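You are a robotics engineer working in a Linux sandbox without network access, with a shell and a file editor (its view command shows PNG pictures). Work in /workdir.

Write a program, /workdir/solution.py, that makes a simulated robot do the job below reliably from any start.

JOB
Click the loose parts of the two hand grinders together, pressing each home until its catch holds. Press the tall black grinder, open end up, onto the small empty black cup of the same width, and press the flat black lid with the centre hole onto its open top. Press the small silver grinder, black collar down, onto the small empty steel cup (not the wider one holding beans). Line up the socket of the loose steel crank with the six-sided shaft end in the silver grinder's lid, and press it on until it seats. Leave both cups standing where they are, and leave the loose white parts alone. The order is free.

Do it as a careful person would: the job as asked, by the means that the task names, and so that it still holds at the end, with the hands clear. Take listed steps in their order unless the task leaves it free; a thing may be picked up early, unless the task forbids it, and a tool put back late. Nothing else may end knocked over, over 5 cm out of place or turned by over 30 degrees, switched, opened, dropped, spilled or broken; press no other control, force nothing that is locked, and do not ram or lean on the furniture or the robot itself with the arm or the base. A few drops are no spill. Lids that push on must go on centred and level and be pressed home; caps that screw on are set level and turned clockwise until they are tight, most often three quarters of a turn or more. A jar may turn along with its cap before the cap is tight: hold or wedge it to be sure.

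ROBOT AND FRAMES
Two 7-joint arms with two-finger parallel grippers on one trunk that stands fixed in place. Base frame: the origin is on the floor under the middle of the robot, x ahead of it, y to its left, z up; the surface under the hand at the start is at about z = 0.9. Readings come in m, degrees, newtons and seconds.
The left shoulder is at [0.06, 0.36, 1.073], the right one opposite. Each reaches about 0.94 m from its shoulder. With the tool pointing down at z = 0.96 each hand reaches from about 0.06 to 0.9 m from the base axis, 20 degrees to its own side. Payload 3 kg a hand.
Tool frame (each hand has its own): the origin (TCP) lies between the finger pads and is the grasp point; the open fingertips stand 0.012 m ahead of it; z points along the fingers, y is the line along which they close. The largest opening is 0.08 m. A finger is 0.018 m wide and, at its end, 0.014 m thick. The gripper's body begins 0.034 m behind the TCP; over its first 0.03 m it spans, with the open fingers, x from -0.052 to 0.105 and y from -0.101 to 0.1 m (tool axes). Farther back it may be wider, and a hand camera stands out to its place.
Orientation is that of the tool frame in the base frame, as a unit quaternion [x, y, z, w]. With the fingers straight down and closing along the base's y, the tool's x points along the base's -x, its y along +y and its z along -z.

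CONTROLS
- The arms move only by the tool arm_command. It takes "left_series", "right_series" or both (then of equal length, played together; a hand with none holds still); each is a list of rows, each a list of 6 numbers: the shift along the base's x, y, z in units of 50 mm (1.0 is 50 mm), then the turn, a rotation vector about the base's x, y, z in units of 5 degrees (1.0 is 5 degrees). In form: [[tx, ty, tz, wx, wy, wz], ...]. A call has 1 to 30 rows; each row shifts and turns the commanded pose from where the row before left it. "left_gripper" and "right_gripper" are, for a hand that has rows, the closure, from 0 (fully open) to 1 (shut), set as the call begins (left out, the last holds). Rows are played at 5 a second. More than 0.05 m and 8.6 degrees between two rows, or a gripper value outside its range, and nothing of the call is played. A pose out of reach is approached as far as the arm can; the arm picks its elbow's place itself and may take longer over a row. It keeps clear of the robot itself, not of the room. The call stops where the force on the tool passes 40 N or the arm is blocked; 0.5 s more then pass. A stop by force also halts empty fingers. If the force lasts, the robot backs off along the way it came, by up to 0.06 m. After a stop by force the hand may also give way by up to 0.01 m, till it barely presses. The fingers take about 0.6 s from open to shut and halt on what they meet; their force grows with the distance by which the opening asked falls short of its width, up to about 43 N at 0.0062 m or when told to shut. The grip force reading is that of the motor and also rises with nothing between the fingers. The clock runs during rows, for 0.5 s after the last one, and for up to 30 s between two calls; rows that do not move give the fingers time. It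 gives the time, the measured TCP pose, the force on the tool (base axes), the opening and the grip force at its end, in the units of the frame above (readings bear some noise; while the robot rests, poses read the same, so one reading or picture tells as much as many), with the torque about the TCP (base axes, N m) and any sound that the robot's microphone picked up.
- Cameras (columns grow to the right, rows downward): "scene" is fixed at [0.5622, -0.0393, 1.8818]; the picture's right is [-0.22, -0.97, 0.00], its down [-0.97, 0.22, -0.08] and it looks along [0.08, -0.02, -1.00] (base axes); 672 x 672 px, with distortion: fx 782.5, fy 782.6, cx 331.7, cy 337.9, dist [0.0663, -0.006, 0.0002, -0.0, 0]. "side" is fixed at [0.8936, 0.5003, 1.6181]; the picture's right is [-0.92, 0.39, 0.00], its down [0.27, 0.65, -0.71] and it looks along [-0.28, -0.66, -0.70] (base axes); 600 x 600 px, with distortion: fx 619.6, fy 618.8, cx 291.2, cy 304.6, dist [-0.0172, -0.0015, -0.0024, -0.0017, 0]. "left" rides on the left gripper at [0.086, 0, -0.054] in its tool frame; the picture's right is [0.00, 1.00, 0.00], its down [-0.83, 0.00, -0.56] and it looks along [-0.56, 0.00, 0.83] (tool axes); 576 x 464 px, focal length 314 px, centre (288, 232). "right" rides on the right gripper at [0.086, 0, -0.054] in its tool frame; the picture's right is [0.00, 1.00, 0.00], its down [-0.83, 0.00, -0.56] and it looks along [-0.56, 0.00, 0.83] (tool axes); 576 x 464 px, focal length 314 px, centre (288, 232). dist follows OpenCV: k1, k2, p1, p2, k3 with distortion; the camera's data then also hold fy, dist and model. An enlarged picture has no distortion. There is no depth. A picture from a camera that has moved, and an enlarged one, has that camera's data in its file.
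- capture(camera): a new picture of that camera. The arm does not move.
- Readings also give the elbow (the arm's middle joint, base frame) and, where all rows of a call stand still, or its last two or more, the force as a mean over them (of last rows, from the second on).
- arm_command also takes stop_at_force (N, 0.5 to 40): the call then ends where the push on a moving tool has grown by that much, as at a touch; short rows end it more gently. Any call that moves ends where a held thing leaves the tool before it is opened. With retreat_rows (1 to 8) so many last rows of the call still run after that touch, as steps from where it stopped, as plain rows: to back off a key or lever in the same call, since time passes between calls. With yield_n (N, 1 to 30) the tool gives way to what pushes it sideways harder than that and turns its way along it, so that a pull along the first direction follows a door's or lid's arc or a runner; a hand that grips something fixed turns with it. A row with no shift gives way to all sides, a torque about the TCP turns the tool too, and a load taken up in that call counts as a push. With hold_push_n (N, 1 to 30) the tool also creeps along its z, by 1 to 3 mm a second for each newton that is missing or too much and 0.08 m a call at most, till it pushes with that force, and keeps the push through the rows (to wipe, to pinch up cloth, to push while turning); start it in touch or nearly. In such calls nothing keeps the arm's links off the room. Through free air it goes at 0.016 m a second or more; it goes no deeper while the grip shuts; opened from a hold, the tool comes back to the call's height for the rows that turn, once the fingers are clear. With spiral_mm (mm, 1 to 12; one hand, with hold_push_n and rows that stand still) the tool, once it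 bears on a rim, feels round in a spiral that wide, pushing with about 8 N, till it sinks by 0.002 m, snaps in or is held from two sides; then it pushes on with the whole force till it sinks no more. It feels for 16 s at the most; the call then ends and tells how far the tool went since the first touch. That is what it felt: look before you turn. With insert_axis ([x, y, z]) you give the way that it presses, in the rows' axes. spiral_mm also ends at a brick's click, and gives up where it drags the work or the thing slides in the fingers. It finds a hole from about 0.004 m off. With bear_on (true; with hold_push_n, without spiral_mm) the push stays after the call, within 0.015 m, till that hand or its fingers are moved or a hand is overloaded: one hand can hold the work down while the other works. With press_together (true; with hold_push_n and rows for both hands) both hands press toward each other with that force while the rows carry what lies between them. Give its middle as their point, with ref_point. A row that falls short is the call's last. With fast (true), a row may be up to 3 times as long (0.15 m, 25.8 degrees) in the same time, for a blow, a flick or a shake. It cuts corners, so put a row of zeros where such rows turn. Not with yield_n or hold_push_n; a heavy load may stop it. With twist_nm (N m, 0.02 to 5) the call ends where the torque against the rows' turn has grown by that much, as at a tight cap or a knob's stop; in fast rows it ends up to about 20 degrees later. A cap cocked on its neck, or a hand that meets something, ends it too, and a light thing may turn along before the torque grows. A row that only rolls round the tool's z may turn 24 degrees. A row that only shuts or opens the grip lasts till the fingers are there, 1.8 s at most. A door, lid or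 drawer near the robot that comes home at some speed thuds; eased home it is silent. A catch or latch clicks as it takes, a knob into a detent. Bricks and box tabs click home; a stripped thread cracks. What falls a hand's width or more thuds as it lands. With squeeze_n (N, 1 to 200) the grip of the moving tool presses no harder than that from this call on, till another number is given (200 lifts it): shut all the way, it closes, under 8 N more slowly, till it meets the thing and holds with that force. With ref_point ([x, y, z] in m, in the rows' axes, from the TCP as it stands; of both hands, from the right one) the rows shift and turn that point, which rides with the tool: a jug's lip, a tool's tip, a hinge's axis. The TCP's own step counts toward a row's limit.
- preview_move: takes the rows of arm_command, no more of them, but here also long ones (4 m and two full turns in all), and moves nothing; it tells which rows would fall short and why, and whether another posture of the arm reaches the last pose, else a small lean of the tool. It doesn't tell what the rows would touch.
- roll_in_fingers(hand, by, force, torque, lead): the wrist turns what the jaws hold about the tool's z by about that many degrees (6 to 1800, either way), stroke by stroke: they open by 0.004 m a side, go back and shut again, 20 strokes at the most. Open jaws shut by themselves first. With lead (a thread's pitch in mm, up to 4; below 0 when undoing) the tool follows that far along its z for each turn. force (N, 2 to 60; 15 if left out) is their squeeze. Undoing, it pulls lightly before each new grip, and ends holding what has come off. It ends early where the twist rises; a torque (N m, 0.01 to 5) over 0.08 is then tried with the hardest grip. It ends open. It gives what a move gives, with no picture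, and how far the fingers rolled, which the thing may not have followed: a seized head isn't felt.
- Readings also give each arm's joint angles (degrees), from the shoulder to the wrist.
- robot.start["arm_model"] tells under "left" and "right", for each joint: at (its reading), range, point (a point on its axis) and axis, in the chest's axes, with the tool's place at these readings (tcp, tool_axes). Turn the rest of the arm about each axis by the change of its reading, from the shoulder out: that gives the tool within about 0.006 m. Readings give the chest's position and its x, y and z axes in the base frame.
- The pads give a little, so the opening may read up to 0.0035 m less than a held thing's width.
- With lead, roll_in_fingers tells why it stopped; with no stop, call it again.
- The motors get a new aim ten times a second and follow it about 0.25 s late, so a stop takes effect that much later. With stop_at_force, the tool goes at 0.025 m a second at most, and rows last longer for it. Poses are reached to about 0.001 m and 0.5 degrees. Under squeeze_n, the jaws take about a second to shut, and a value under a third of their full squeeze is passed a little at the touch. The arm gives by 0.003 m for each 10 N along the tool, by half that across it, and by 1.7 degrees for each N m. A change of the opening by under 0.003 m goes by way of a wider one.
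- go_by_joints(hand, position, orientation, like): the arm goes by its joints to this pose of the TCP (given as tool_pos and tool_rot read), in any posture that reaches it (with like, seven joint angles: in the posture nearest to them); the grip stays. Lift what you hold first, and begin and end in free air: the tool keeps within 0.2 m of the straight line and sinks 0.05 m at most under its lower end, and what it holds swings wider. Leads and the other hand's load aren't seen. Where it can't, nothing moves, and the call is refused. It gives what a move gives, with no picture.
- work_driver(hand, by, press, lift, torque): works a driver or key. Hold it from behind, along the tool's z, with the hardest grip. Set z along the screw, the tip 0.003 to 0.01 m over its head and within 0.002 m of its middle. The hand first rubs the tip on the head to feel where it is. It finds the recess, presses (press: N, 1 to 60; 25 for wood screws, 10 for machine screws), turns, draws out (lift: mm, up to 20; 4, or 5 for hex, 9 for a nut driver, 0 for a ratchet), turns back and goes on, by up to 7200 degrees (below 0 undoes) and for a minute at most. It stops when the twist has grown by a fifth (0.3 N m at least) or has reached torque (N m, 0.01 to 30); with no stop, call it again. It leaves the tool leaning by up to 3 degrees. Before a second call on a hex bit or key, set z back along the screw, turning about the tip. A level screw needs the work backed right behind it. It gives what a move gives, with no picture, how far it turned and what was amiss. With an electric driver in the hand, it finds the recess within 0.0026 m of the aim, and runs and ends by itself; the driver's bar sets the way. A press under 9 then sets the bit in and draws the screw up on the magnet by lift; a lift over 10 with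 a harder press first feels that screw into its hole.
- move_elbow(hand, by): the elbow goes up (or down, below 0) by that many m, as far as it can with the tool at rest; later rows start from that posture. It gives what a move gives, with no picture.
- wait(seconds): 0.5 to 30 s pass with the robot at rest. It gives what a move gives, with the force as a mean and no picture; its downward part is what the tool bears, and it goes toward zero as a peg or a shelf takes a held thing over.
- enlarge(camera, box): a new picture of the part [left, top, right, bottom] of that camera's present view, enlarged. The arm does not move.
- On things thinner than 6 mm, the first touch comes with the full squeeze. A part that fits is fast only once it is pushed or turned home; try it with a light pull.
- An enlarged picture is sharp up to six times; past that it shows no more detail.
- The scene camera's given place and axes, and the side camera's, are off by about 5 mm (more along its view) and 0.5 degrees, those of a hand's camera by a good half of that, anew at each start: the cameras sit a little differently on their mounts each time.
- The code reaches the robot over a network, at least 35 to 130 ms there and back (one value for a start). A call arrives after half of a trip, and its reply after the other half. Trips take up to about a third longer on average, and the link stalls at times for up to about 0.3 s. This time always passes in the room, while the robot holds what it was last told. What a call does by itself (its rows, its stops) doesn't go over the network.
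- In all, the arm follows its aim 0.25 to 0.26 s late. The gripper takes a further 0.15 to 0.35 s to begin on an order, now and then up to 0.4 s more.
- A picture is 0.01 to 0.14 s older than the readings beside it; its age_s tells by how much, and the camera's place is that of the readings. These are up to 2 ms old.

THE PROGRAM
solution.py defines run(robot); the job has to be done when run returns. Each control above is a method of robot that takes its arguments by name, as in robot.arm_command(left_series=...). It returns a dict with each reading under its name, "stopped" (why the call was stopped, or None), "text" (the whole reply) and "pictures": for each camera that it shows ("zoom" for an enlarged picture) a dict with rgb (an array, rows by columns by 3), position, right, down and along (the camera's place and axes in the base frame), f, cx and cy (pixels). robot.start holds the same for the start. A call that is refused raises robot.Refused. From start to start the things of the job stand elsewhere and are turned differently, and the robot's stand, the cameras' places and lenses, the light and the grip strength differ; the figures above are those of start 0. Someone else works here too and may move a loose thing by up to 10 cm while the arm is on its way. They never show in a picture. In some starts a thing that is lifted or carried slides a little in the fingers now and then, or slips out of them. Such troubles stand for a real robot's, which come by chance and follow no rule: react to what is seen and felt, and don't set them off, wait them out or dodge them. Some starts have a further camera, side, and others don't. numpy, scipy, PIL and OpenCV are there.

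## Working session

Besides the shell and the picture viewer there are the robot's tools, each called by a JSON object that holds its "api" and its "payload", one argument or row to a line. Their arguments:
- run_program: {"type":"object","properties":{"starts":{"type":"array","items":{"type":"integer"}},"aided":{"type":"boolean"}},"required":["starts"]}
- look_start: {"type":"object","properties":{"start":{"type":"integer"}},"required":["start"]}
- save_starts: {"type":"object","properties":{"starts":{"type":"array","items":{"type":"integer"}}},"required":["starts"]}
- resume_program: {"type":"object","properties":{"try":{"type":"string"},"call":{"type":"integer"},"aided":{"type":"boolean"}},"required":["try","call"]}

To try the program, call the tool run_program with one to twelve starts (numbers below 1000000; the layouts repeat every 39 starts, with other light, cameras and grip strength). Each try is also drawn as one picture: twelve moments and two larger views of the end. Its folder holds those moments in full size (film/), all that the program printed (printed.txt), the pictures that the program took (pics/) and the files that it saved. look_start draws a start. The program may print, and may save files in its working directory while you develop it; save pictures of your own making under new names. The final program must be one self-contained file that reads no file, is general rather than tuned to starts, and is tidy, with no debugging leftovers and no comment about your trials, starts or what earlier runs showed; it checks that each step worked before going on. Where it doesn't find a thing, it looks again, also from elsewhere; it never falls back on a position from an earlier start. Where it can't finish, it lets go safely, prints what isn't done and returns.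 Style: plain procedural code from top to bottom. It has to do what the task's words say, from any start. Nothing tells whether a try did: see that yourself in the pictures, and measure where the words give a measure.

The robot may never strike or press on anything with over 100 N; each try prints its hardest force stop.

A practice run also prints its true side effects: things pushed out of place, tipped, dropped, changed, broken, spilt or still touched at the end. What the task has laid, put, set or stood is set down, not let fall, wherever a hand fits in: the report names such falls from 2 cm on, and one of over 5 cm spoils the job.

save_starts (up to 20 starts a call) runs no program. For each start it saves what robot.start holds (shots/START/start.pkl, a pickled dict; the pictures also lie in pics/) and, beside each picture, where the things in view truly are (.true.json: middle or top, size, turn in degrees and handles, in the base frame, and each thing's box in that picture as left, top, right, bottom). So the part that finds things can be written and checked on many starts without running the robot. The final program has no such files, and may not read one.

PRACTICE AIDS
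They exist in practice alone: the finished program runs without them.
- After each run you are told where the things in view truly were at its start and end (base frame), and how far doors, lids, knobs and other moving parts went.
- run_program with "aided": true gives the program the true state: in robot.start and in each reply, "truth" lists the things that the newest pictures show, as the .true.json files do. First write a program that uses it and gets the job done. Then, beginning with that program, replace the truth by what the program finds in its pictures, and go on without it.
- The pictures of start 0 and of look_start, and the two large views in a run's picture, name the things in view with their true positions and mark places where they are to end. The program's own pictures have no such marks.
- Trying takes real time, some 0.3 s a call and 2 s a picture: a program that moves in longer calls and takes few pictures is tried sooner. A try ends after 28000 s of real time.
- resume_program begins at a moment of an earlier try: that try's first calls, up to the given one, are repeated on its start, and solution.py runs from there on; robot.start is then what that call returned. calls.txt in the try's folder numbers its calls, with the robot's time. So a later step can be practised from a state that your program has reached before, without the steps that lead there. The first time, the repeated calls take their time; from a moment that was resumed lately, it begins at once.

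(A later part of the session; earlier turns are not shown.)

{"api": "run_program", "payload": {
  "starts": [29,30,31,32,33,34,35,36,37,38]
}}

```text
start 29: the program ran to its end; ended at 771 s after 339 calls; force stops 0; side effects: none; picture: runs/065_start29/film.png
truly, at the start (base frame, m): tall grinder catch cup middle [0.609, 0.122, 0.926], turned -149.0 degrees; tall coffee grinder middle [0.76, 0.01, 0.973], turned 90.0 degrees; small grinder catch cup middle [0.592, -0.257, 0.926], turned 142.0 degrees; small grinder hex drive middle [0.74, -0.25, 0.998], turned 90.0 degrees; tall grinder shaft middle [0.76, 0.01, 0.957], turned to -0.0 degrees (shut 0.0, open 360.0); small grinder lid middle [0.74, -0.25, 1.0], turned 90.0 degrees; small grinder crank handle middle [0.61, -0.131, 0.902], turned 90.0 degrees; small grinder crank knob middle [0.61, -0.08, 0.923], turned to -0.0 degrees (shut 0.0, open 360.0); small coffee grinder middle [0.74, -0.25, 0.961], turned 90.0 degrees; tall grinder lid middle [0.72, 0.28, 0.906], turned 90.0 degrees; plunger middle [0.649, 0.455, 1.023], turned 110.0 degrees; coffee press middle [0.64, 0.48, 0.986], turned 110.0 degrees; glass succulent planter middle [0.64, -0.56, 0.942], turned 90.0 degrees; small grinder ring burr middle [0.893, -0.096, 0.907], turned -12.0 degrees; small grinder cone burr middle [0.893, -0.096, 0.908], turned 110.0 degrees
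truly, at the end (base frame, m): tall grinder catch cup middle [0.64, 0.035, 0.926], turned -149.0 degrees; tall coffee grinder middle [0.64, 0.035, 1.002], turned 79.0 degrees; small grinder catch cup middle [0.593, -0.257, 0.926], turned 142.0 degrees; small grinder hex drive middle [0.593, -0.257, 1.027], turned 90.0 degrees; small grinder lid middle [0.593, -0.257, 1.03], turned 90.0 degrees; small grinder crank handle middle [0.635, -0.281, 1.037], turned -30.0 degrees; plunger middle [0.649, 0.455, 1.023], turned 110.0 degrees; small grinder crank knob middle [0.675, -0.304, 1.067], turned to -0.2 degrees (shut 0.0, open 360.0); small coffee grinder middle [0.593, -0.257, 0.99], turned 90.0 degrees; coffee press middle [0.64, 0.48, 0.986], turned 110.0 degrees
truly, parts that move: tall grinder shaft turns from 0 (shut) to 360 (open) degrees: -0 at the start, -0 to -0 on the way, -0 at the end; small grinder crank knob turns from 0 (shut) to 360 (open) degrees: -0 at the start, -0.2 to -0 on the way, -0.2 at the end
setback: the black cup is not where it was seen
the silver grinder has clicked onto the steel cup
the black grinder has clicked onto the black cup
setback: the lid slipped out of the fingers
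the lid has clicked onto the black grinder
the crank has clicked onto the silver grinder

start 30: the program ran to its end; ended at 551 s after 242 calls; force stops 0; side effects: none; picture: runs/065_start30/film.png
truly, at the start (base frame, m): tall grinder catch cup middle [0.669, 0.159, 0.926], turned 128.0 degrees; tall coffee grinder middle [0.71, 0.01, 0.973], turned 90.0 degrees; small grinder catch cup middle [0.727, -0.163, 0.926], turned 172.0 degrees; small grinder hex drive middle [0.69, -0.25, 0.998], turned 90.0 degrees; small grinder lid middle [0.69, -0.25, 1.0], turned 90.0 degrees; plunger middle [0.599, 0.455, 1.023], turned 110.0 degrees; tall grinder lid middle [0.67, 0.28, 0.906], turned 90.0 degrees; tall grinder shaft middle [0.71, 0.01, 0.957], turned to -0.0 degrees (shut 0.0, open 360.0); small coffee grinder middle [0.69, -0.25, 0.961], turned 90.0 degrees; coffee press middle [0.59, 0.48, 0.986], turned 110.0 degrees; small grinder crank handle middle [0.56, -0.131, 0.902], turned 90.0 degrees; small grinder crank knob middle [0.56, -0.08, 0.923], turned to -0.0 degrees (shut 0.0, open 360.0); glass succulent planter middle [0.59, -0.56, 0.942], turned 90.0 degrees; kitchen scale middle [0.89, 0.36, 0.909], turned 90.0 degrees
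truly, at the end (base frame, m): tall grinder catch cup middle [0.668, 0.159, 0.926], turned 128.0 degrees; tall coffee grinder middle [0.668, 0.159, 1.002], turned 90.0 degrees; small grinder catch cup middle [0.743, -0.215, 0.926], turned 171.0 degrees; small grinder hex drive middle [0.743, -0.215, 1.027], turned 78.0 degrees; plunger middle [0.599, 0.455, 1.023], turned 110.0 degrees; coffee press middle [0.59, 0.48, 0.986], turned 110.0 degrees; tall grinder lid middle [0.668, 0.159, 1.054], turned 30.0 degrees; glass succulent planter middle [0.59, -0.56, 0.942], turned 90.0 degrees; small grinder lid middle [0.743, -0.215, 1.03], turned 78.0 degrees
truly, parts that move: tall grinder shaft turns from 0 (shut) to 360 (open) degrees: -0 at the start, -0 to -0 on the way, -0 at the end; small grinder crank knob turns from 0 (shut) to 360 (open) degrees: -0 at the start, -0.3 to -0 on the way, -0.3 at the end; kitchen scale tare button slides from 0 (shut) to 2 (open) mm: -0 at the start, -0 to -0 on the way, -0 at the end; small grinder shaft turns from 0 (shut) to 360 (open) degrees: -0 at the start, -0 to -0 on the way, -0 at the end
the black grinder has clicked onto the black cup
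setback: the steel cup is not where it was seen
the lid has clicked onto the black grinder
the silver grinder has clicked onto the steel cup
the crank has clicked onto the silver grinder

start 31: the program ran to its end; ended at 521 s after 258 calls; force stops 0; side effects: none; picture: runs/065_start31/film.png
truly, at the start (base frame, m): tall grinder catch cup middle [0.761, 0.035, 0.926], turned -117.0 degrees; tall coffee grinder middle [0.71, -0.04, 0.973], turned 90.0 degrees; small grinder catch cup middle [0.543, -0.073, 0.926], turned -137.0 degrees; small grinder hex drive middle [0.69, -0.3, 0.998], turned 90.0 degrees; small grinder lid middle [0.69, -0.3, 1.0], turned 90.0 degrees; small coffee grinder middle [0.69, -0.3, 0.961], turned 90.0 degrees; plunger middle [0.599, 0.405, 1.023], turned 110.0 degrees; tall grinder shaft middle [0.71, -0.04, 0.957], turned to -0.0 degrees (shut 0.0, open 360.0); tall grinder lid middle [0.67, 0.23, 0.906], turned 90.0 degrees; small grinder crank handle middle [0.56, -0.181, 0.902], turned 90.0 degrees; tall grinder ring burr middle [0.71, -0.04, 0.918], turned 90.0 degrees; tall grinder cone burr middle [0.71, -0.04, 0.918], turned 90.0 degrees; small grinder crank knob middle [0.56, -0.13, 0.923], turned to -0.0 degrees (shut 0.0, open 360.0); glass succulent planter middle [0.59, -0.61, 0.942], turned 90.0 degrees; coffee press middle [0.59, 0.43, 0.986], turned 110.0 degrees
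truly, at the end (base frame, m): tall grinder catch cup middle [0.761, 0.035, 0.926], turned -117.0 degrees; tall coffee grinder middle [0.761, 0.035, 1.002], turned 102.0 degrees; small grinder catch cup middle [0.544, -0.072, 0.926], turned -137.0 degrees; small grinder hex drive middle [0.544, -0.072, 1.027], turned 126.0 degrees; plunger middle [0.599, 0.405, 1.023], turned 110.0 degrees; coffee press middle [0.59, 0.43, 0.986], turned 110.0 degrees; small grinder lid middle [0.544, -0.072, 1.03], turned 126.0 degrees; small grinder crank handle middle [0.592, -0.066, 1.037], turned 7.0 degrees; small coffee grinder middle [0.544, -0.072, 0.99], turned 126.0 degrees; small grinder crank knob middle [0.638, -0.06, 1.067], turned to -0.1 degrees (shut 0.0, open 360.0)
truly, parts that move: tall grinder shaft turns from 0 (shut) to 360 (open) degrees: -0 at the start, -0 to -0 on the way, 0 at the end; small grinder crank knob turns from 0 (shut) to 360 (open) degrees: -0 at the start, -0.1 to -0 on the way, -0.1 at the end; kitchen scale tare button slides from 0 (shut) to 2 (open) mm: -0 at the start, -0 to -0 on the way, -0 at the end; small grinder shaft turns from 0 (shut) to 360 (open) degrees: -0 at the start, -0 to -0 on the way, -0 at the end
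the black grinder has clicked onto the black cup
the lid has clicked onto the black grinder
the silver grinder has clicked onto the steel cup
the crank has clicked onto the silver grinder

start 32: the program ran to its end; ended at 542 s after 255 calls; force stops 0; side effects: none; picture: runs/065_start32/film.png
truly, at the start (base frame, m): tall grinder catch cup middle [0.89, 0.08, 0.926], turned 25.0 degrees; tall coffee grinder middle [0.71, 0.01, 0.973], turned 90.0 degrees; small grinder catch cup middle [0.733, 0.077, 0.926], turned 83.0 degrees; small grinder hex drive middle [0.69, -0.25, 0.998], turned 90.0 degrees; small grinder lid middle [0.69, -0.25, 1.0], turned 90.0 degrees; small grinder crank handle middle [0.56, -0.131, 0.902], turned 90.0 degrees; small grinder crank knob middle [0.56, -0.08, 0.923], turned to -0.0 degrees (shut 0.0, open 360.0); small coffee grinder middle [0.69, -0.25, 0.961], turned 90.0 degrees; tall grinder shaft middle [0.71, 0.01, 0.957], turned to -0.0 degrees (shut 0.0, open 360.0); tall grinder lid middle [0.67, 0.28, 0.906], turned 90.0 degrees; coffee press middle [0.59, 0.48, 0.986], turned 110.0 degrees; small grinder click washer middle [0.826, -0.141, 0.902], turned 105.0 degrees; glass succulent planter middle [0.59, -0.56, 0.942], turned 90.0 degrees; steel dosing cup middle [0.95, 0.17, 0.93], turned 90.0 degrees; kitchen scale middle [0.89, 0.36, 0.909], turned 90.0 degrees; small grinder ring burr middle [0.843, -0.096, 0.907], turned -12.0 degrees
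truly, at the end (base frame, m): tall grinder catch cup middle [0.89, 0.081, 0.926], turned 25.0 degrees; tall coffee grinder middle [0.89, 0.081, 1.002], turned 67.0 degrees; small grinder catch cup middle [0.733, 0.077, 0.926], turned 83.0 degrees; small grinder hex drive middle [0.733, 0.078, 1.027], turned 96.0 degrees; plunger middle [0.599, 0.455, 1.023], turned 110.0 degrees; coffee press middle [0.59, 0.48, 0.986], turned 110.0 degrees; glass succulent planter middle [0.59, -0.56, 0.942], turned 90.0 degrees
truly, parts that move: small grinder crank knob turns from 0 (shut) to 360 (open) degrees: -0 at the start, -0 to -0 on the way, 0 at the end; tall grinder shaft turns from 0 (shut) to 360 (open) degrees: -0 at the start, -0 to -0 on the way, 0 at the end; kitchen scale tare button slides from 0 (shut) to 2 (open) mm: -0 at the start, -0 to -0 on the way, -0 at the end; small grinder shaft turns from 0 (shut) to 360 (open) degrees: -0 at the start, -0 to -0 on the way, 0 at the end; tall grinder burr spring slides from 0 (shut) to 2 (open) mm: 0 at the start, 0 to 0 on the way, 0 at the end
the black grinder has clicked onto the black cup
the silver grinder has clicked onto the steel cup
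the lid has clicked onto the black grinder
the crank has clicked onto the silver grinder

start 33: the program ran to its end; ended at 603 s after 261 calls; force stops 0; side effects: none; picture: runs/065_start33/film.png
truly, at the start (base frame, m): tall grinder catch cup middle [0.651, 0.064, 0.926], turned 76.0 degrees; tall coffee grinder middle [0.76, 0.06, 0.973], turned 90.0 degrees; small grinder catch cup middle [0.782, 0.15, 0.926], turned -168.0 degrees; small grinder hex drive middle [0.74, -0.2, 0.998], turned 90.0 degrees; plunger middle [0.649, 0.505, 1.023], turned 110.0 degrees; small grinder lid middle [0.74, -0.2, 1.0], turned 90.0 degrees; small coffee grinder middle [0.74, -0.2, 0.961], turned 90.0 degrees; coffee press middle [0.64, 0.53, 0.986], turned 110.0 degrees; tall grinder lid middle [0.72, 0.33, 0.906], turned 90.0 degrees; small grinder crank handle middle [0.61, -0.081, 0.902], turned 90.0 degrees; small grinder crank knob middle [0.61, -0.03, 0.923], turned to -0.0 degrees (shut 0.0, open 360.0); tall grinder shaft middle [0.76, 0.06, 0.957], turned to -0.0 degrees (shut 0.0, open 360.0); tall grinder ring burr middle [0.76, 0.06, 0.918], turned 90.0 degrees; tall grinder cone burr middle [0.76, 0.06, 0.918], turned 90.0 degrees; small grinder click washer middle [0.876, -0.091, 0.902], turned 105.0 degrees; glass succulent planter middle [0.64, -0.51, 0.942], turned 90.0 degrees
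truly, at the end (base frame, m): tall grinder catch cup middle [0.65, 0.065, 0.926], turned 76.0 degrees; tall coffee grinder middle [0.65, 0.065, 1.002], turned 90.0 degrees; small grinder catch cup middle [0.718, 0.102, 0.926], turned -173.0 degrees; small grinder hex drive middle [0.718, 0.102, 1.027], turned 6.0 degrees; plunger middle [0.649, 0.505, 1.023], turned 110.0 degrees; coffee press middle [0.64, 0.53, 0.986], turned 110.0 degrees; glass succulent planter middle [0.64, -0.51, 0.942], turned 90.0 degrees; tall grinder lid middle [0.65, 0.065, 1.054], turned 77.0 degrees; small grinder crank knob middle [0.753, 0.191, 1.067], turned to 0.0 degrees (shut 0.0, open 360.0)
truly, parts that move: small grinder crank knob turns from 0 (shut) to 360 (open) degrees: -0 at the start, -0 to -0 on the way, 0 at the end; tall grinder shaft turns from 0 (shut) to 360 (open) degrees: -0 at the start, -0 to -0 on the way, 0 at the end; small grinder shaft turns from 0 (shut) to 360 (open) degrees: -0 at the start, -0 to -0 on the way, 0 at the end
the black grinder has clicked onto the black cup
the lid has clicked onto the black grinder
setback: the steel cup is not where it was seen
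the silver grinder has clicked onto the steel cup
the crank has clicked onto the silver grinder

start 34: the program ran to its end; ended at 872 s after 404 calls; force stops 0; side effects: none; picture: runs/065_start34/film.png
truly, at the start (base frame, m): tall grinder catch cup middle [0.895, 0.085, 0.926], turned 138.0 degrees; tall coffee grinder middle [0.81, 0.01, 0.973], turned 90.0 degrees; small grinder catch cup middle [0.649, -0.242, 0.926], turned -155.0 degrees; small grinder hex drive middle [0.79, -0.25, 0.998], turned 90.0 degrees; small grinder lid middle [0.79, -0.25, 1.0], turned 90.0 degrees; small coffee grinder middle [0.79, -0.25, 0.961], turned 90.0 degrees; small grinder crank handle middle [0.66, -0.131, 0.902], turned 90.0 degrees; plunger middle [0.699, 0.455, 1.023], turned 110.0 degrees; small grinder crank knob middle [0.66, -0.08, 0.923], turned to -0.0 degrees (shut 0.0, open 360.0); tall grinder lid middle [0.77, 0.28, 0.906], turned 90.0 degrees; coffee press middle [0.69, 0.48, 0.986], turned 110.0 degrees; tall grinder shaft middle [0.81, 0.01, 0.957], turned to -0.0 degrees (shut 0.0, open 360.0); glass succulent planter middle [0.69, -0.56, 0.942], turned 90.0 degrees; small grinder click washer middle [0.925, -0.142, 0.902], turned 105.0 degrees; small grinder adjustment nut middle [0.955, -0.162, 0.903], turned 130.0 degrees
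truly, at the end (base frame, m): tall grinder catch cup middle [0.894, 0.085, 0.926], turned 138.0 degrees; tall coffee grinder middle [0.894, 0.085, 1.002], turned 78.0 degrees; small grinder catch cup middle [0.649, -0.242, 0.926], turned -155.0 degrees; small grinder hex drive middle [0.649, -0.242, 1.027], turned 102.0 degrees; small grinder lid middle [0.649, -0.242, 1.03], turned 102.0 degrees; plunger middle [0.699, 0.455, 1.023], turned 110.0 degrees; small grinder crank handle middle [0.685, -0.21, 1.037], turned 42.0 degrees; small coffee grinder middle [0.649, -0.242, 0.99], turned 102.0 degrees; small grinder crank knob middle [0.72, -0.179, 1.067], turned to -1.0 degrees (shut 0.0, open 360.0); coffee press middle [0.69, 0.48, 0.986], turned 110.0 degrees
truly, parts that move: small grinder crank knob turns from 0 (shut) to 360 (open) degrees: -0 at the start, -1.3 to -0 on the way, -1 at the end; tall grinder shaft turns from 0 (shut) to 360 (open) degrees: -0 at the start, -0 to -0 on the way, 0 at the end; tall grinder burr spring slides from 0 (shut) to 2 (open) mm: 0 at the start, 0 to 0 on the way, 0 at the end
setback: the crank slipped out of the fingers
setback: the crank slipped out of the fingers
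the black grinder has clicked onto the black cup
the lid has clicked onto the black grinder
the silver grinder has clicked onto the steel cup
the crank has clicked onto the silver grinder

start 35: the program ran to its end; ended at 2236 s after 837 calls; force stops 1, the hardest at 44 N; side effects: none; picture: runs/065_start35/film.png
truly, at the start (base frame, m): tall grinder catch cup middle [0.807, 0.22, 0.926], turned -37.0 degrees; tall coffee grinder middle [0.76, 0.01, 0.973], turned 90.0 degrees; small grinder catch cup middle [0.617, -0.021, 0.926], turned -18.0 degrees; small grinder hex drive middle [0.74, -0.25, 0.998], turned 90.0 degrees; small grinder lid middle [0.74, -0.25, 1.0], turned 90.0 degrees; plunger middle [0.649, 0.455, 1.023], turned 110.0 degrees; small coffee grinder middle [0.74, -0.25, 0.961], turned 90.0 degrees; small grinder crank handle middle [0.61, -0.131, 0.902], turned 90.0 degrees; small grinder crank knob middle [0.61, -0.08, 0.923], turned to -0.0 degrees (shut 0.0, open 360.0); tall grinder lid middle [0.72, 0.28, 0.906], turned 90.0 degrees; tall grinder shaft middle [0.76, 0.01, 0.957], turned to -0.0 degrees (shut 0.0, open 360.0); coffee press middle [0.64, 0.48, 0.986], turned 110.0 degrees; tall grinder ring burr middle [0.76, 0.01, 0.918], turned 90.0 degrees; tall grinder cone burr middle [0.76, 0.01, 0.918], turned 90.0 degrees; glass succulent planter middle [0.64, -0.56, 0.942], turned 90.0 degrees; small grinder click washer middle [0.875, -0.142, 0.902], turned 105.0 degrees
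truly, at the end (base frame, m): tall grinder catch cup middle [0.807, 0.22, 0.926], turned -36.0 degrees; tall coffee grinder middle [0.807, 0.22, 1.002], turned 126.0 degrees; small grinder catch cup middle [0.616, -0.02, 0.926], turned -17.0 degrees; small grinder hex drive middle [0.616, -0.02, 1.027], turned 115.0 degrees; plunger middle [0.649, 0.455, 1.023], turned 110.0 degrees; coffee press middle [0.64, 0.48, 0.986], turned 110.0 degrees; small grinder crank knob middle [0.641, -0.203, 0.923], turned to -120.1 degrees (shut 0.0, open 360.0)
truly, parts that move: small grinder crank knob turns from 0 (shut) to 360 (open) degrees: -0 at the start, -122.4 to -0 on the way, -120.1 at the end; tall grinder shaft turns from 0 (shut) to 360 (open) degrees: -0 at the start, -0 to -0 on the way, -0 at the end; kitchen scale tare button slides from 0 (shut) to 2 (open) mm: -0 at the start, -0 to -0 on the way, -0 at the end
the black grinder has clicked onto the black cup
the lid has clicked onto the black grinder
the silver grinder has clicked onto the steel cup
setback: the crank slipped out of the fingers
setback: the right hand was stopped on its way: stopped in row 15 (right hand): the force on the tool passed its limit at 44 N (the readings are from after the stop); the commanded pose is now the measured one
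setback: the crank has been turned over and has to be found again
setback: no loose part can be reached
setback: no loose part can be reached
setback: no loose part can be reached
setback: no loose part can be reached
setback: no loose part can be reached
setback: no loose part can be reached
setback: no loose part can be reached
setback: no loose part can be reached
setback: no loose part can be reached
setback: no loose part can be reached
setback: no loose part can be reached
setback: no loose part can be reached
setback: no loose part can be reached
setback: no loose part can be reached
setback: no loose part can be reached
setback: no loose part can be reached
setback: no loose part can be reached
not done: the crank is not on the silver grinder

start 36: the program ran to its end; ended at 491 s after 235 calls; force stops 0; side effects: none; picture: runs/065_start36/film.png
truly, at the start (base frame, m): tall grinder catch cup middle [0.879, 0.245, 0.926], turned 103.0 degrees; tall coffee grinder middle [0.76, 0.06, 0.973], turned 90.0 degrees; small grinder catch cup middle [0.661, -0.251, 0.926], turned 111.0 degrees; small grinder hex drive middle [0.74, -0.2, 0.998], turned 90.0 degrees; small grinder lid middle [0.74, -0.2, 1.0], turned 90.0 degrees; small coffee grinder middle [0.74, -0.2, 0.961], turned 90.0 degrees; small grinder crank handle middle [0.61, -0.081, 0.902], turned 90.0 degrees; small grinder crank knob middle [0.61, -0.03, 0.923], turned to -0.0 degrees (shut 0.0, open 360.0); glass succulent planter middle [0.64, -0.51, 0.942], turned 90.0 degrees; tall grinder shaft middle [0.76, 0.06, 0.957], turned to -0.0 degrees (shut 0.0, open 360.0)
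truly, at the end (base frame, m): tall grinder catch cup middle [0.878, 0.244, 0.926], turned 103.0 degrees; tall coffee grinder middle [0.878, 0.244, 1.002], turned 126.0 degrees; small grinder catch cup middle [0.66, -0.25, 0.926], turned 111.0 degrees; small grinder hex drive middle [0.661, -0.25, 1.027], turned 90.0 degrees; plunger middle [0.649, 0.505, 1.023], turned 110.0 degrees; small grinder lid middle [0.661, -0.25, 1.03], turned 90.0 degrees; small coffee grinder middle [0.66, -0.25, 0.99], turned 90.0 degrees; small grinder crank handle middle [0.702, -0.226, 1.037], turned 31.0 degrees; coffee press middle [0.64, 0.53, 0.986], turned 110.0 degrees; small grinder crank knob middle [0.742, -0.202, 1.067], turned to 0.1 degrees (shut 0.0, open 360.0); glass succulent planter middle [0.64, -0.51, 0.942], turned 90.0 degrees
truly, parts that move: small grinder crank knob turns from 0 (shut) to 360 (open) degrees: -0 at the start, -0 to 0.1 on the way, 0.1 at the end; tall grinder shaft turns from 0 (shut) to 360 (open) degrees: -0 at the start, -0 to -0 on the way, -0 at the end; tall grinder burr spring slides from 0 (shut) to 2 (open) mm: 0 at the start, 0 to 0 on the way, 0 at the end; kitchen scale tare button slides from 0 (shut) to 2 (open) mm: -0 at the start, -0 to -0 on the way, -0 at the end
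the black grinder has clicked onto the black cup
the silver grinder has clicked onto the steel cup
the lid has clicked onto the black grinder
the crank has clicked onto the silver grinder

start 37: the program ran to its end; ended at 455 s after 200 calls; force stops 0; side effects: none; picture: runs/065_start37/film.png
truly, at the start (base frame, m): tall grinder catch cup middle [0.635, 0.129, 0.926], turned 123.0 degrees; tall coffee grinder middle [0.76, -0.04, 0.973], turned 90.0 degrees; small grinder catch cup middle [0.635, 0.047, 0.926], turned 72.0 degrees; small grinder hex drive middle [0.74, -0.3, 0.998], turned 90.0 degrees; plunger middle [0.649, 0.405, 1.023], turned 110.0 degrees; small grinder lid middle [0.74, -0.3, 1.0], turned 90.0 degrees; coffee press middle [0.64, 0.43, 0.986], turned 110.0 degrees; tall grinder lid middle [0.72, 0.23, 0.906], turned 90.0 degrees; small coffee grinder middle [0.74, -0.3, 0.961], turned 90.0 degrees; small grinder crank handle middle [0.61, -0.181, 0.902], turned 90.0 degrees; small grinder crank knob middle [0.61, -0.13, 0.923], turned to -0.0 degrees (shut 0.0, open 360.0); tall grinder shaft middle [0.76, -0.04, 0.957], turned to -0.0 degrees (shut 0.0, open 360.0); small grinder click washer middle [0.875, -0.192, 0.902], turned 105.0 degrees; kitchen scale middle [0.94, 0.31, 0.909], turned 90.0 degrees; small grinder adjustment nut middle [0.905, -0.212, 0.903], turned 130.0 degrees; small grinder ring burr middle [0.893, -0.146, 0.907], turned -12.0 degrees
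truly, at the end (base frame, m): tall grinder catch cup middle [0.634, 0.129, 0.926], turned 123.0 degrees; tall coffee grinder middle [0.634, 0.129, 1.002], turned 106.0 degrees; small grinder catch cup middle [0.635, 0.047, 0.926], turned 73.0 degrees; small grinder hex drive middle [0.635, 0.047, 1.027], turned 138.0 degrees; plunger middle [0.649, 0.405, 1.023], turned 110.0 degrees; coffee press middle [0.64, 0.43, 0.986], turned 110.0 degrees; tall grinder lid middle [0.634, 0.129, 1.054], turned 45.0 degrees
truly, parts that move: small grinder crank knob turns from 0 (shut) to 360 (open) degrees: -0 at the start, -0 to -0 on the way, 0 at the end; tall grinder shaft turns from 0 (shut) to 360 (open) degrees: -0 at the start, -0 to -0 on the way, 0 at the end; kitchen scale tare button slides from 0 (shut) to 2 (open) mm: -0 at the start, -0 to -0 on the way, -0 at the end; small grinder shaft turns from 0 (shut) to 360 (open) degrees: -0 at the start, -0 to -0 on the way, -0 at the end
the black grinder has clicked onto the black cup
the silver grinder has clicked onto the steel cup
the lid has clicked onto the black grinder
the crank has clicked onto the silver grinder

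start 38: the program ran to its end; ended at 2514 s after 1045 calls; force stops 0; side effects: none; picture: runs/065_start38/film.png
truly, at the start (base frame, m): tall grinder catch cup middle [0.9, 0.149, 0.926], turned -158.0 degrees; tall coffee grinder middle [0.76, 0.01, 0.973], turned 90.0 degrees; small grinder catch cup middle [0.589, -0.325, 0.926], turned -167.0 degrees; small grinder hex drive middle [0.74, -0.25, 0.998], turned 90.0 degrees; small grinder lid middle [0.74, -0.25, 1.0], turned 90.0 degrees; small grinder crank handle middle [0.61, -0.131, 0.902], turned 90.0 degrees; small grinder crank knob middle [0.61, -0.08, 0.923], turned to -0.0 degrees (shut 0.0, open 360.0); small coffee grinder middle [0.74, -0.25, 0.961], turned 90.0 degrees; tall grinder shaft middle [0.76, 0.01, 0.957], turned to -0.0 degrees (shut 0.0, open 360.0); plunger middle [0.649, 0.455, 1.023], turned 110.0 degrees; tall grinder ring burr middle [0.76, 0.01, 0.918], turned 90.0 degrees; tall grinder cone burr middle [0.76, 0.01, 0.918], turned 90.0 degrees; tall grinder lid middle [0.72, 0.28, 0.906], turned 90.0 degrees; glass succulent planter middle [0.64, -0.56, 0.942], turned 90.0 degrees
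truly, at the end (base frame, m): tall grinder catch cup middle [0.899, 0.15, 0.926], turned -158.0 degrees; tall coffee grinder middle [0.899, 0.15, 1.002], turned 90.0 degrees; small grinder catch cup middle [0.589, -0.325, 0.926], turned -167.0 degrees; small grinder hex drive middle [0.59, -0.325, 1.027], turned 78.0 degrees; small grinder lid middle [0.59, -0.325, 1.03], turned 78.0 degrees; small grinder crank handle middle [0.636, -0.31, 1.037], turned 18.0 degrees; small coffee grinder middle [0.59, -0.325, 0.99], turned 78.0 degrees; plunger middle [0.649, 0.455, 1.023], turned 110.0 degrees; small grinder crank knob middle [0.68, -0.296, 1.067], turned to 0.2 degrees (shut 0.0, open 360.0); coffee press middle [0.64, 0.48, 0.986], turned 110.0 degrees
truly, parts that move: small grinder crank knob turns from 0 (shut) to 360 (open) degrees: -0 at the start, -0 to 0.2 on the way, 0.2 at the end; tall grinder shaft turns from 0 (shut) to 360 (open) degrees: -0 at the start, -0 to -0 on the way, 0 at the end; tall grinder burr spring slides from 0 (shut) to 2 (open) mm: 0 at the start, 0 to 0 on the way, 0 at the end; small grinder shaft turns from 0 (shut) to 360 (open) degrees: -0 at the start, -0 to -0 on the way, -0 at the end; kitchen scale tare button slides from 0 (shut) to 2 (open) mm: -0 at the start, -0 to -0 on the way, -0 at the end
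the black grinder has clicked onto the black cup
setback: the lid slipped out of the fingers
the silver grinder has clicked onto the steel cup
the crank has clicked onto the silver grinder
setback: no loose part can be reached
setback: no loose part can be reached
setback: no loose part can be reached
setback: no loose part can be reached
setback: no loose part can be reached
setback: no loose part can be reached
setback: no loose part can be reached
setback: no loose part can be reached
setback: no loose part can be reached
setback: no loose part can be reached
setback: no loose part can be reached
setback: no loose part can be reached
setback: no loose part can be reached
setback: no loose part can be reached
setback: no loose part can be reached
setback: no loose part can be reached
setback: no loose part can be reached
setback: no loose part can be reached
setback: no loose part can be reached
not done: the lid is not on the black grinder
```

View /workdir/runs/065_start35/film.png

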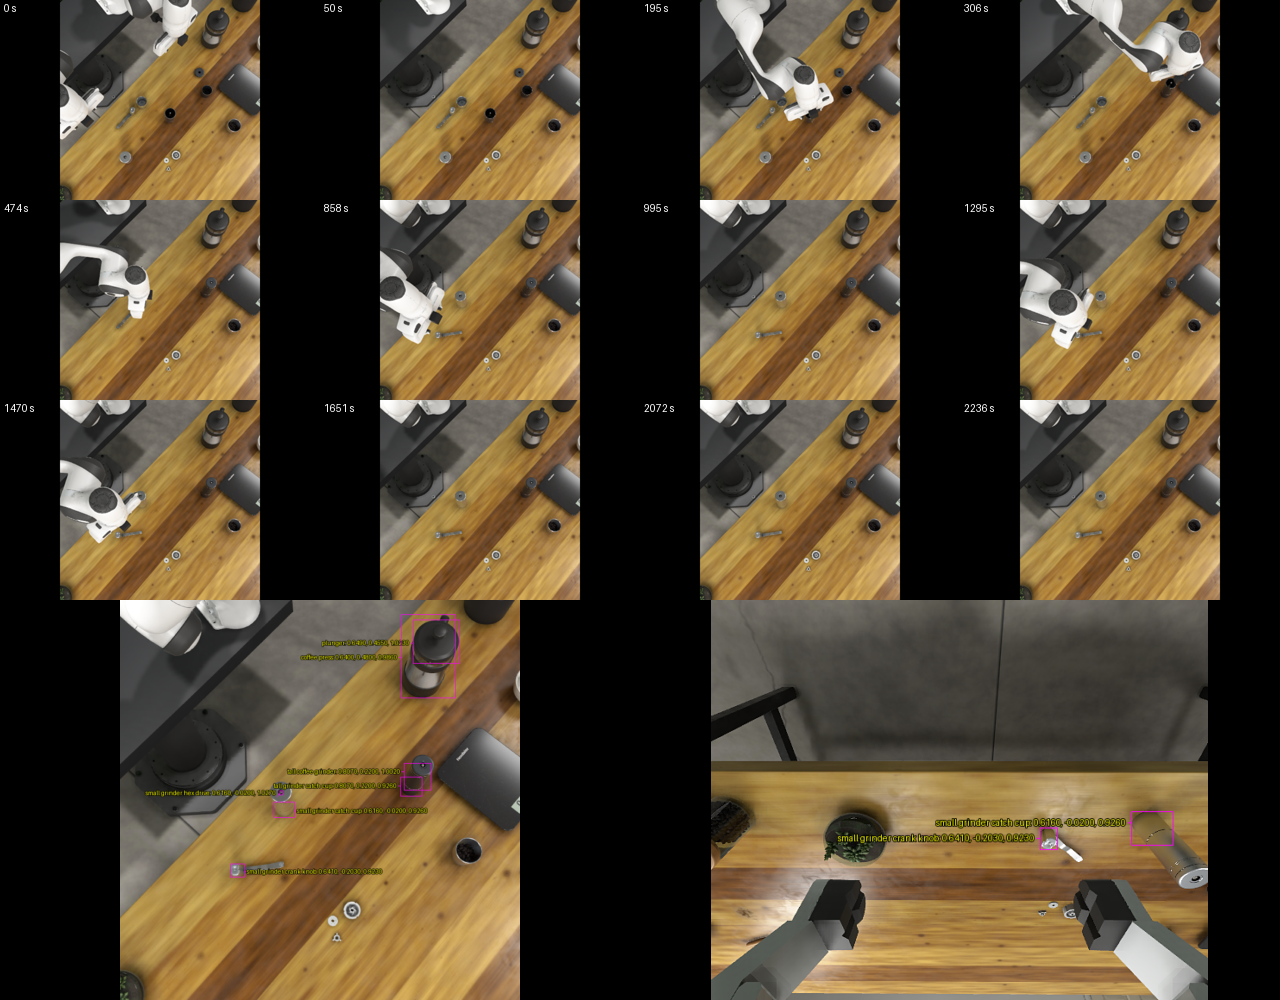

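View /workdir/runs/065_start38/film.png

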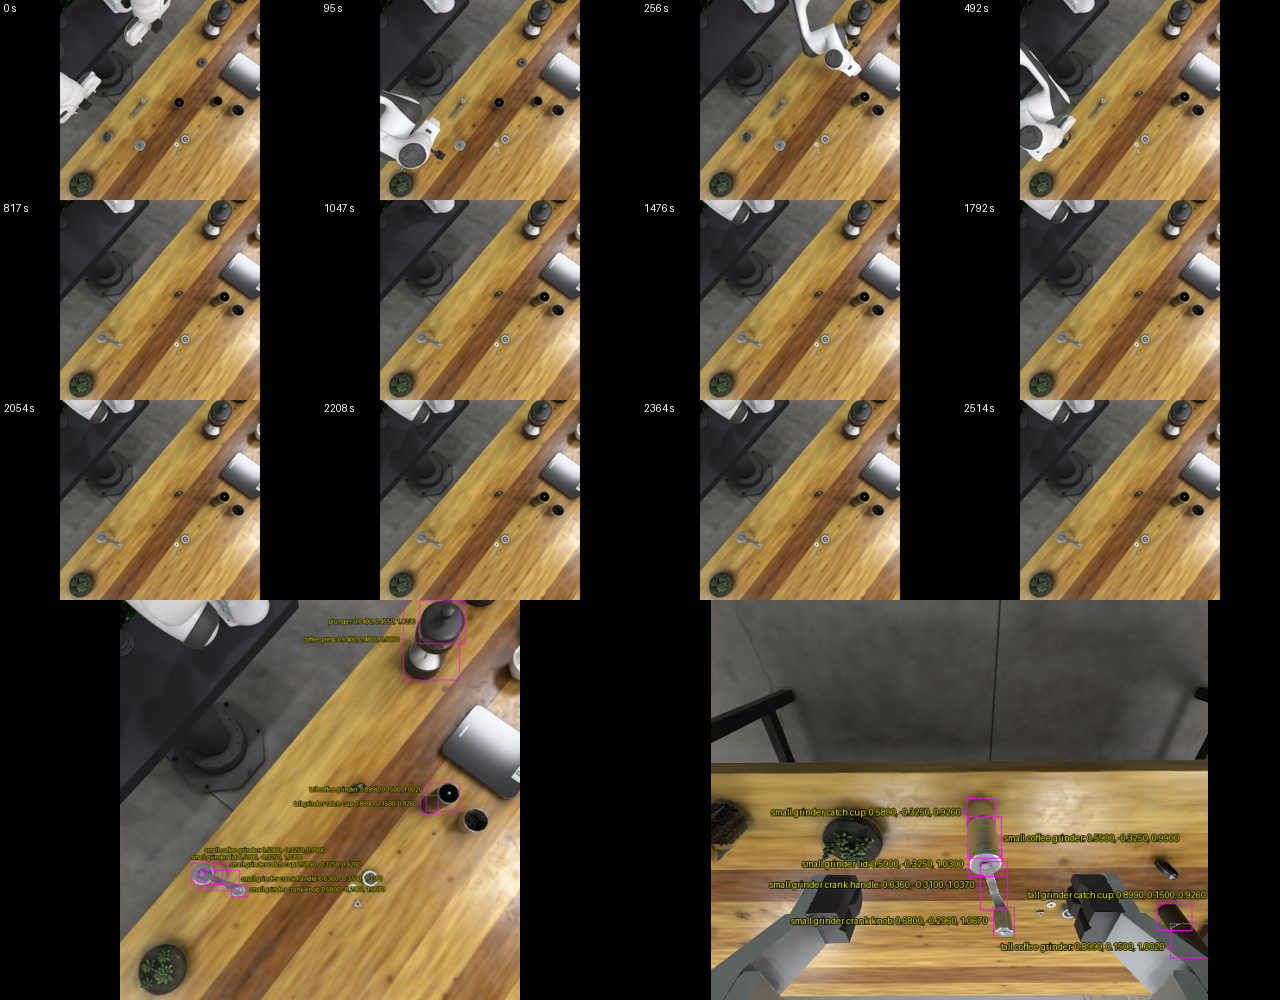

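```bash
cd /workdir; cat res.py; cat dv.py; cat src/dbg.py; ls runs/065_start35 runs/065_start35/pics | head -30; sed -n 1,3p runs/065_start35/calls.txt | cut -c1-300
```

```text
# python3 res.py RUN VIEW [extra.py]: prints the call to resume at, and builds a solution that restores the state of that view
import sys,pickle,re,subprocess
run,vid=sys.argv[1],int(sys.argv[2])
f=f'/workdir/runs/{run}/view_{vid:03d}.pkl'; d=pickle.load(open(f,'rb'))
calls=[l.split() for l in open(f'/workdir/runs/{run}/calls.txt') if l[0].isdigit()]
c=[x for x in calls if x[3]=='arm_command' and float(x[1])<=d['time']+0.051][-1]
print('resume',run,'call',c[:4])
subprocess.run('sh build.sh',shell=True)
s=open('solution.py').read()+f'''
old_begin=begin
def begin(robot):
    old_begin(robot)
    d=pickle.load(open({f!r},'rb'))
    state.update(mount=d['mount'],table=d['table'],things=d['things'],held=d['held'],n=300)
    state.update(d['rest'])
    map_room(d['rest']['heights']*COARSE)
    state['lens']={{h:robot.capture(camera=h)['pictures'][h] for h in HANDS}}
    for k in ('scene','side'):
        try: state['lens'][k]=robot.capture(camera=k)['pictures'][k]
        except robot.Refused: pass
'''
if len(sys.argv)>3: s+=open(sys.argv[3]).read()
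open('solution.py','w').write(s)
# loads the current sources into this namespace for offline work
import sys, glob, pickle, json, os
for _f in ('a_base','b_see','c_find','d_work'):
    if os.path.exists(f'/workdir/src/{_f}.py'): exec(''.join(l for l in open(f'/workdir/src/{_f}.py') if '#DBG' not in l or 'state["found"]' in l or (os.environ.get('V') and ('print' in l or 'slide =' in l))))
np.set_printoptions(precision=4,suppress=True,linewidth=200)
from mont import mont
def rundir(run): return f'/workdir/runs/{run}' if os.path.isdir(f'/workdir/runs/{run}') else glob.glob(f'/workdir/runs/{run}*')[0]
def getv(run,i=None):
    f=run if i is None else f'{rundir(run)}/view_{i:03d}.pkl'
    d=pickle.load(open(f,'rb')); d['rgb']=cv2.imdecode(d['rgb'],1)
    state.update(mount=d['mount'],table=d['table'],things=d['things'],held=d['held'])
    return with_maps(d)
def tru(d,name):
    for t in d['truth'] or []:
        if t['name']==name: return t
def oview(d,O,U,V,ur,vr,s=12,tick=5):
    u=np.arange(ur[0]*s,ur[1]*s)/s/1000; v=np.arange(vr[1]*s,vr[0]*s,-1)/s/1000
    P=np.array(O)+u[None,:,None]*np.array(U)+v[:,None,None]*np.array(V)
    uv=project(d,P).astype(np.float32)
    im=cv2.remap(d['rgb'][:,:,::-1].copy(),uv[...,0],uv[...,1],cv2.INTER_CUBIC)
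    for a in range(ur[0],ur[1]):
        if a%tick==0:
            cv2.putText(im,str(a),((a-ur[0])*s-8,12),0,.4,(255,0,0))
            for b in range(vr[0],vr[1]):
                if b%tick==0: cv2.circle(im,((a-ur[0])*s,(vr[1]-b)*s),1,(0,0,255),-1)
    for b in range(vr[0],vr[1]):
        if b%tick==0: cv2.putText(im,str(b),(0,(vr[1]-b)*s+4),0,.4,(255,0,0))
    return im
def draw(d,pts=(),pix=(),k=1):
    im=cv2.resize(d['rgb'][:,:,::-1].copy(),None,fx=k,fy=k,interpolation=cv2.INTER_CUBIC)
    for q,c in [(project(d,p),(255,0,255)) for p in pts]+[(p,(0,255,0)) for p in pix]:
        for u in np.reshape(q,(-1,2)):
            if np.isfinite(u).all() and np.abs(u).max()<1e4: cv2.circle(im,tuple(((u+.5)*k*16-8).astype(int).tolist()),16,c,-1,cv2.LINE_AA,4)
    cv2.putText(im,str(d.get('id')),(5,25),0,.8,(255,255,0),2)
    return im
import pickle, os  #DBG
np.set_printoptions(precision=4, suppress=True, linewidth=200)  #DBG
def trace(hand, r, options):  #DBG
    extra = [l[:150] for l in r['text'].split('\n') if not l.startswith(('time_s', 'left_', 'right_', 'chest', 'stopped')) and 'joints allow' not in l]  #DBG
    print(f"{r['time_s']:.1f}", hand[0], *r[hand + '_tool_pos'], tool_angles(hand, *tool_pose(hand)).round(1), 'F', *r[hand + '_contact_force'], 'T', *r[hand + '_torque'], 'g', r[hand + '_finger_gap'], 'e', ((tool_pose(hand)[0] - state['aim'][hand][0]) * 1000).round(1), 'J', *np.round(r[hand + '_joint angles']).astype(int), 'E', *np.round(r[hand + '_elbow'], 3), options or '', (r['stopped'] or '')[:330], extra or '')  #DBG
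def keep(view):  #DBG
    state['n'] = state.get('n', 0) + 1  #DBG
    view['id'] = state['n']  #DBG
    d = dict(view, truth=state['truth'], mount={k: v.copy() for k, v in state['mount'].items()}, table=state['table'], time=state['reply']['time_s'], held=pickle.loads(pickle.dumps(state['held'])), things=pickle.loads(pickle.dumps(state['things'])), gap=view['hand'] and opening_of(view['hand']))  #DBG
    d['rest'] = {k: state[k] for k in ('loose', 'clutter', 'outline', 'tables', 'calibrated', 'doubts', 'setbacks', 'unreached') if k in state}  #DBG
    d['rest']['heights'] = (state['room'] < 0).sum(0).astype(np.uint8)  #DBG
    d['rgb'] = cv2.imencode('.png', view['rgb'])[1]  #DBG
    pickle.dump(d, open(f"view_{state['n']:03d}.pkl", 'wb'))  #DBG
TN={'black grinder':'tall coffee grinder','silver grinder':'small coffee grinder','lid':'tall grinder lid','crank':'small grinder crank handle'}  #DBG
def true_grip(hand):  #DBG
    p, A = held_pose(hand)  #DBG
    return [('TRUE', ((np.array(t['centre']) - p) @ A * 1000).round(1), t.get('yaw'), t.get('tilt')) for t in state['truth'] or [] if t['name'] == TN[state['held'][hand]['name']]]  #DBG
def show(robot, hand, name):  #DBG
    for t in state['truth'] or []:  #DBG
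        if t['name'] == TN[name]: print('   TRUE', name, state['n'], t['centre'], t.get('yaw'), t.get('tilt'))  #DBG
runs/065_start35:
calls.txt
film
film.png
pics
printed.txt
solution.py

runs/065_start35/pics:
000_left.json
000_left.png
000_right.json
000_right.png
000_scene.json
000_scene.png
000_side.json
000_side.png
004_scene.json
004_scene.png
005_side.json
005_side.png
008_left.json
008_left.png
011_left.json
011_left.png
014_left.json
014_left.png
016_left.json
016_left.png
021_right.json
1 3.2 s arm_command
2 6.0 s arm_command
3 6.0 s capture
```

```bash
cd /workdir; cat src/x_t11.py; echo ----; cat src/x_t12.py; echo ---; grep -n 'DBG' src/*.py | grep -v '^src/dbg' | cut -c1-200; echo; awk '{print $1,$2,$4}' runs/065_start35/calls.txt | sed -n '215,345p' | tr '\n' ';' | sed 's/arm_command/a/g'
```

```text
old_begin=begin
def begin(robot):
    old_begin(robot)
    state['lens']={h:robot.capture(camera=h)['pictures'][h] for h in HANDS}
    for k in ('scene','side'):
        try: state['lens'][k]=robot.capture(camera=k)['pictures'][k]
        except robot.Refused: pass
    state['loose']=LOOSE
PATIENCE=5
----
PATIENCE=3
old_run=run
def run(robot):
    begin(robot)
    hand=holding_hand(); state["setbacks"]=0
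    lift(robot,hand,0.02)
    for sq in (6,4,3,2,1.5,1):
        set_jaws(robot,hand,0,squeeze=sq)
        play(robot,hand,[np.zeros(6)]*5)
        place,axes,score,stay=fit_held(robot,hand,[0.0006, 0.0003, 0.006, 0.2, 15, 0.2])
        if stay<0.2: break
    set_jaws(robot,hand,0)
    capture(robot,"scene")
    while state["loose"] and state["setbacks"] < PATIENCE:
        try:
            if holding_hand() and state["setbacks"]==0:
                check_grip(robot,hand); fit_in(robot,hand)
            else: (recover if holding_hand() or "lost over seat" in state else work)(robot)
        except (RuntimeError, ValueError, KeyError, robot.Refused) as trouble:
            print("setback:", trouble)
            state["setbacks"] += 1
    finish(robot)
    print(" "*3000)
---
src/a_base.py:265:        trace(hand, reply, options)  #DBG
src/a_base.py:439:    trace(hand, state["reply"], {"joints": 1})  #DBG
src/b_see.py:38:    state["truth"] = reply.get("truth")  #DBG
src/b_see.py:41:    keep(view)  #DBG
src/b_see.py:250:            print("   rim", view.get("id"), "lost")  #DBG
src/b_see.py:253:    print("   rim", view.get("id"), (fit * 1000).round(2), good.mean().round(2))  #DBG
src/b_see.py:354:    print("   top", name, (fit.x * 1000).round(2), (np.linalg.norm(fit.fun) * 1000).round(3))  #DBG
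src/b_see.py:368:    print("   shaft", Rotation.from_matrix(thing["axes"]).as_rotvec(degrees=True)[2].round(1), round(score, 2), [t["yaw"] for t in state["truth"] or [] if t["name"] == "small coffee g
src/b_see.py:405:    print("   lying", name, views[0]["id"], (place * 1000).round(2), (np.degrees(np.arctan2(*axes[1::-1, 0 if name == "crank" else 2])).round(1), axes[2].round(2).tolist()), round(sco
src/b_see.py:444:    print("   cal", hand, name, (fit.x * 1000).round(2), (np.linalg.norm(fit.fun) * 1000).round(3))  #DBG
src/c_find.py:193:    print("   found", name, cells[best].round(3), score[best].round(2), shade[best].round(2))  #DBG
src/d_work.py:185:    print("PLAN", choice["name"], choice["hand"], round(lean_of(choice["grip"][1])), round(choice["cost"]), round(cost), choice["aside"])  #DBG
src/d_work.py:201:    print("   again", name, view["id"], ((place - thing["place"]) * 1000).round(2), round(angle_between(axes, thing["axes"]), 1), round(score, 2), round(stay, 2))  #DBG
src/d_work.py:308:        slide = fit[0] - TIP[held["name"]] * fit[1][:, 2] - place + TIP[held["name"]] * axes[:, 2]  #DBG
src/d_work.py:309:        print("   grip", held["name"], view["id"], "tip", (slide @ axes * 1000).round(2), "turn", Rotation.from_matrix(axes.T @ fit[1]).as_rotvec(degrees=True).round(1), round(fits[-
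src/d_work.py:330:    print("SLID")  #DBG
src/d_work.py:399:        print("FEEL", name, (aim * 1000).round(1), (landing * 1000).round(1))  #DBG
src/d_work.py:414:        print("PRESS", force, (tool_pose(hand)[0] * 1000).round(1), state["clicks"] - clicks)  #DBG
src/d_work.py:495:    print("HOME", name, ((tool_pose(hand)[0] + axes @ fingertip(lean_of(axes), 0) - home_of(name)) * 1000).round(1), home)  #DBG
src/d_work.py:504:    print("LEFT", name, (tip_offset(hand) * 1000).round(1))  #DBG
src/d_work.py:519:    print("DONE", name)  #DBG
src/d_work.py:542:    print("PERCH", name, ((place - home) * 1000).round(1), axes[:, 2].round(2), round(score, 2))  #DBG
src/e_run.py:75:            print("ERR", repr(trouble) if isinstance(trouble, KeyError) else trouble)  #DBG
src/e_run.py:78:    capture(robot, "scene"); print("END", state["loose"], state["setbacks"], state["clicks"], " " * 3000)  #DBG

215 433.3 a;216 434.6 a;217 436.0 a;218 437.4 a;219 438.7 a;220 440.1 a;221 441.8 a;222 443.0 a;223 444.1 a;224 445.5 a;225 446.8 a;226 448.6 a;227 449.7 a;228 450.9 a;229 452.2 a;230 453.6 a;231 454.9 a;232 456.2 a;233 457.6 a;234 458.9 a;235 460.3 a;236 462.0 a;237 463.2 a;238 464.3 a;239 465.7 a;240 467.0 a;241 468.4 a;242 470.1 a;243 471.9 a;244 473.6 a;245 475.3 a;246 477.0 a;247 479.0 a;248 480.9 a;249 484.7 a;250 484.7 enlarge;251 487.7 a;252 487.8 enlarge;253 493.1 a;254 493.1 enlarge;255 497.8 a;256 497.8 enlarge;257 502.9 a;258 505.1 a;259 505.1 enlarge;260 507.9 a;261 509.1 a;262 510.5 a;263 511.8 a;264 513.6 a;265 513.6 enlarge;266 515.7 a;267 517.6 a;268 520.2 a;269 524.1 a;270 524.2 capture;271 524.3 capture;272 526.5 a;273 528.6 a;274 528.7 capture;275 531.7 a;276 531.7 capture;277 538.1 a;278 538.1 capture;279 541.1 a;280 541.4 capture;281 547.4 a;282 549.3 a;283 551.5 a;284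 551.5 capture;285 554.5 a;286 554.6 capture;287 561.0 a;288 561.0 capture;289 564.0 a;290 564.1 capture;291 570.1 a;292 581.3 a;293 581.3 enlarge;294 584.7 a;295 584.8 enlarge;296 612.5 a;297 615.0 a;298 618.4 a;299 618.5 capture;300 618.6 capture;301 620.0 a;302 622.1 a;303 622.2 capture;304 625.2 a;305 625.2 capture;306 631.6 a;307 631.7 capture;308 634.6 a;309 634.7 capture;310 640.7 a;311 642.1 a;312 644.0 a;313 644.1 capture;314 647.3 a;315 647.3 capture;316 653.7 a;317 653.8 capture;318 656.8 a;319 656.8 capture;320 662.8 a;321 669.5 go_by_joints;322 680.8 a;323 680.9 enlarge;324 687.0 a;325 687.0 enlarge;326 714.9 a;327 716.7 a;328 716.7 enlarge;329 719.8 a;330 722.5 a;331 726.2 a;332 732.8 a;333 733.5 a;334 735.1 a;335 736.6 a;336 738.2 a;337 739.7 a;338 741.2 a;339 742.8 a;340 744.3 a;341 745.9 a;342 747.5 a;343 749.0 a;344 750.5 a;345 752.1 a;
```

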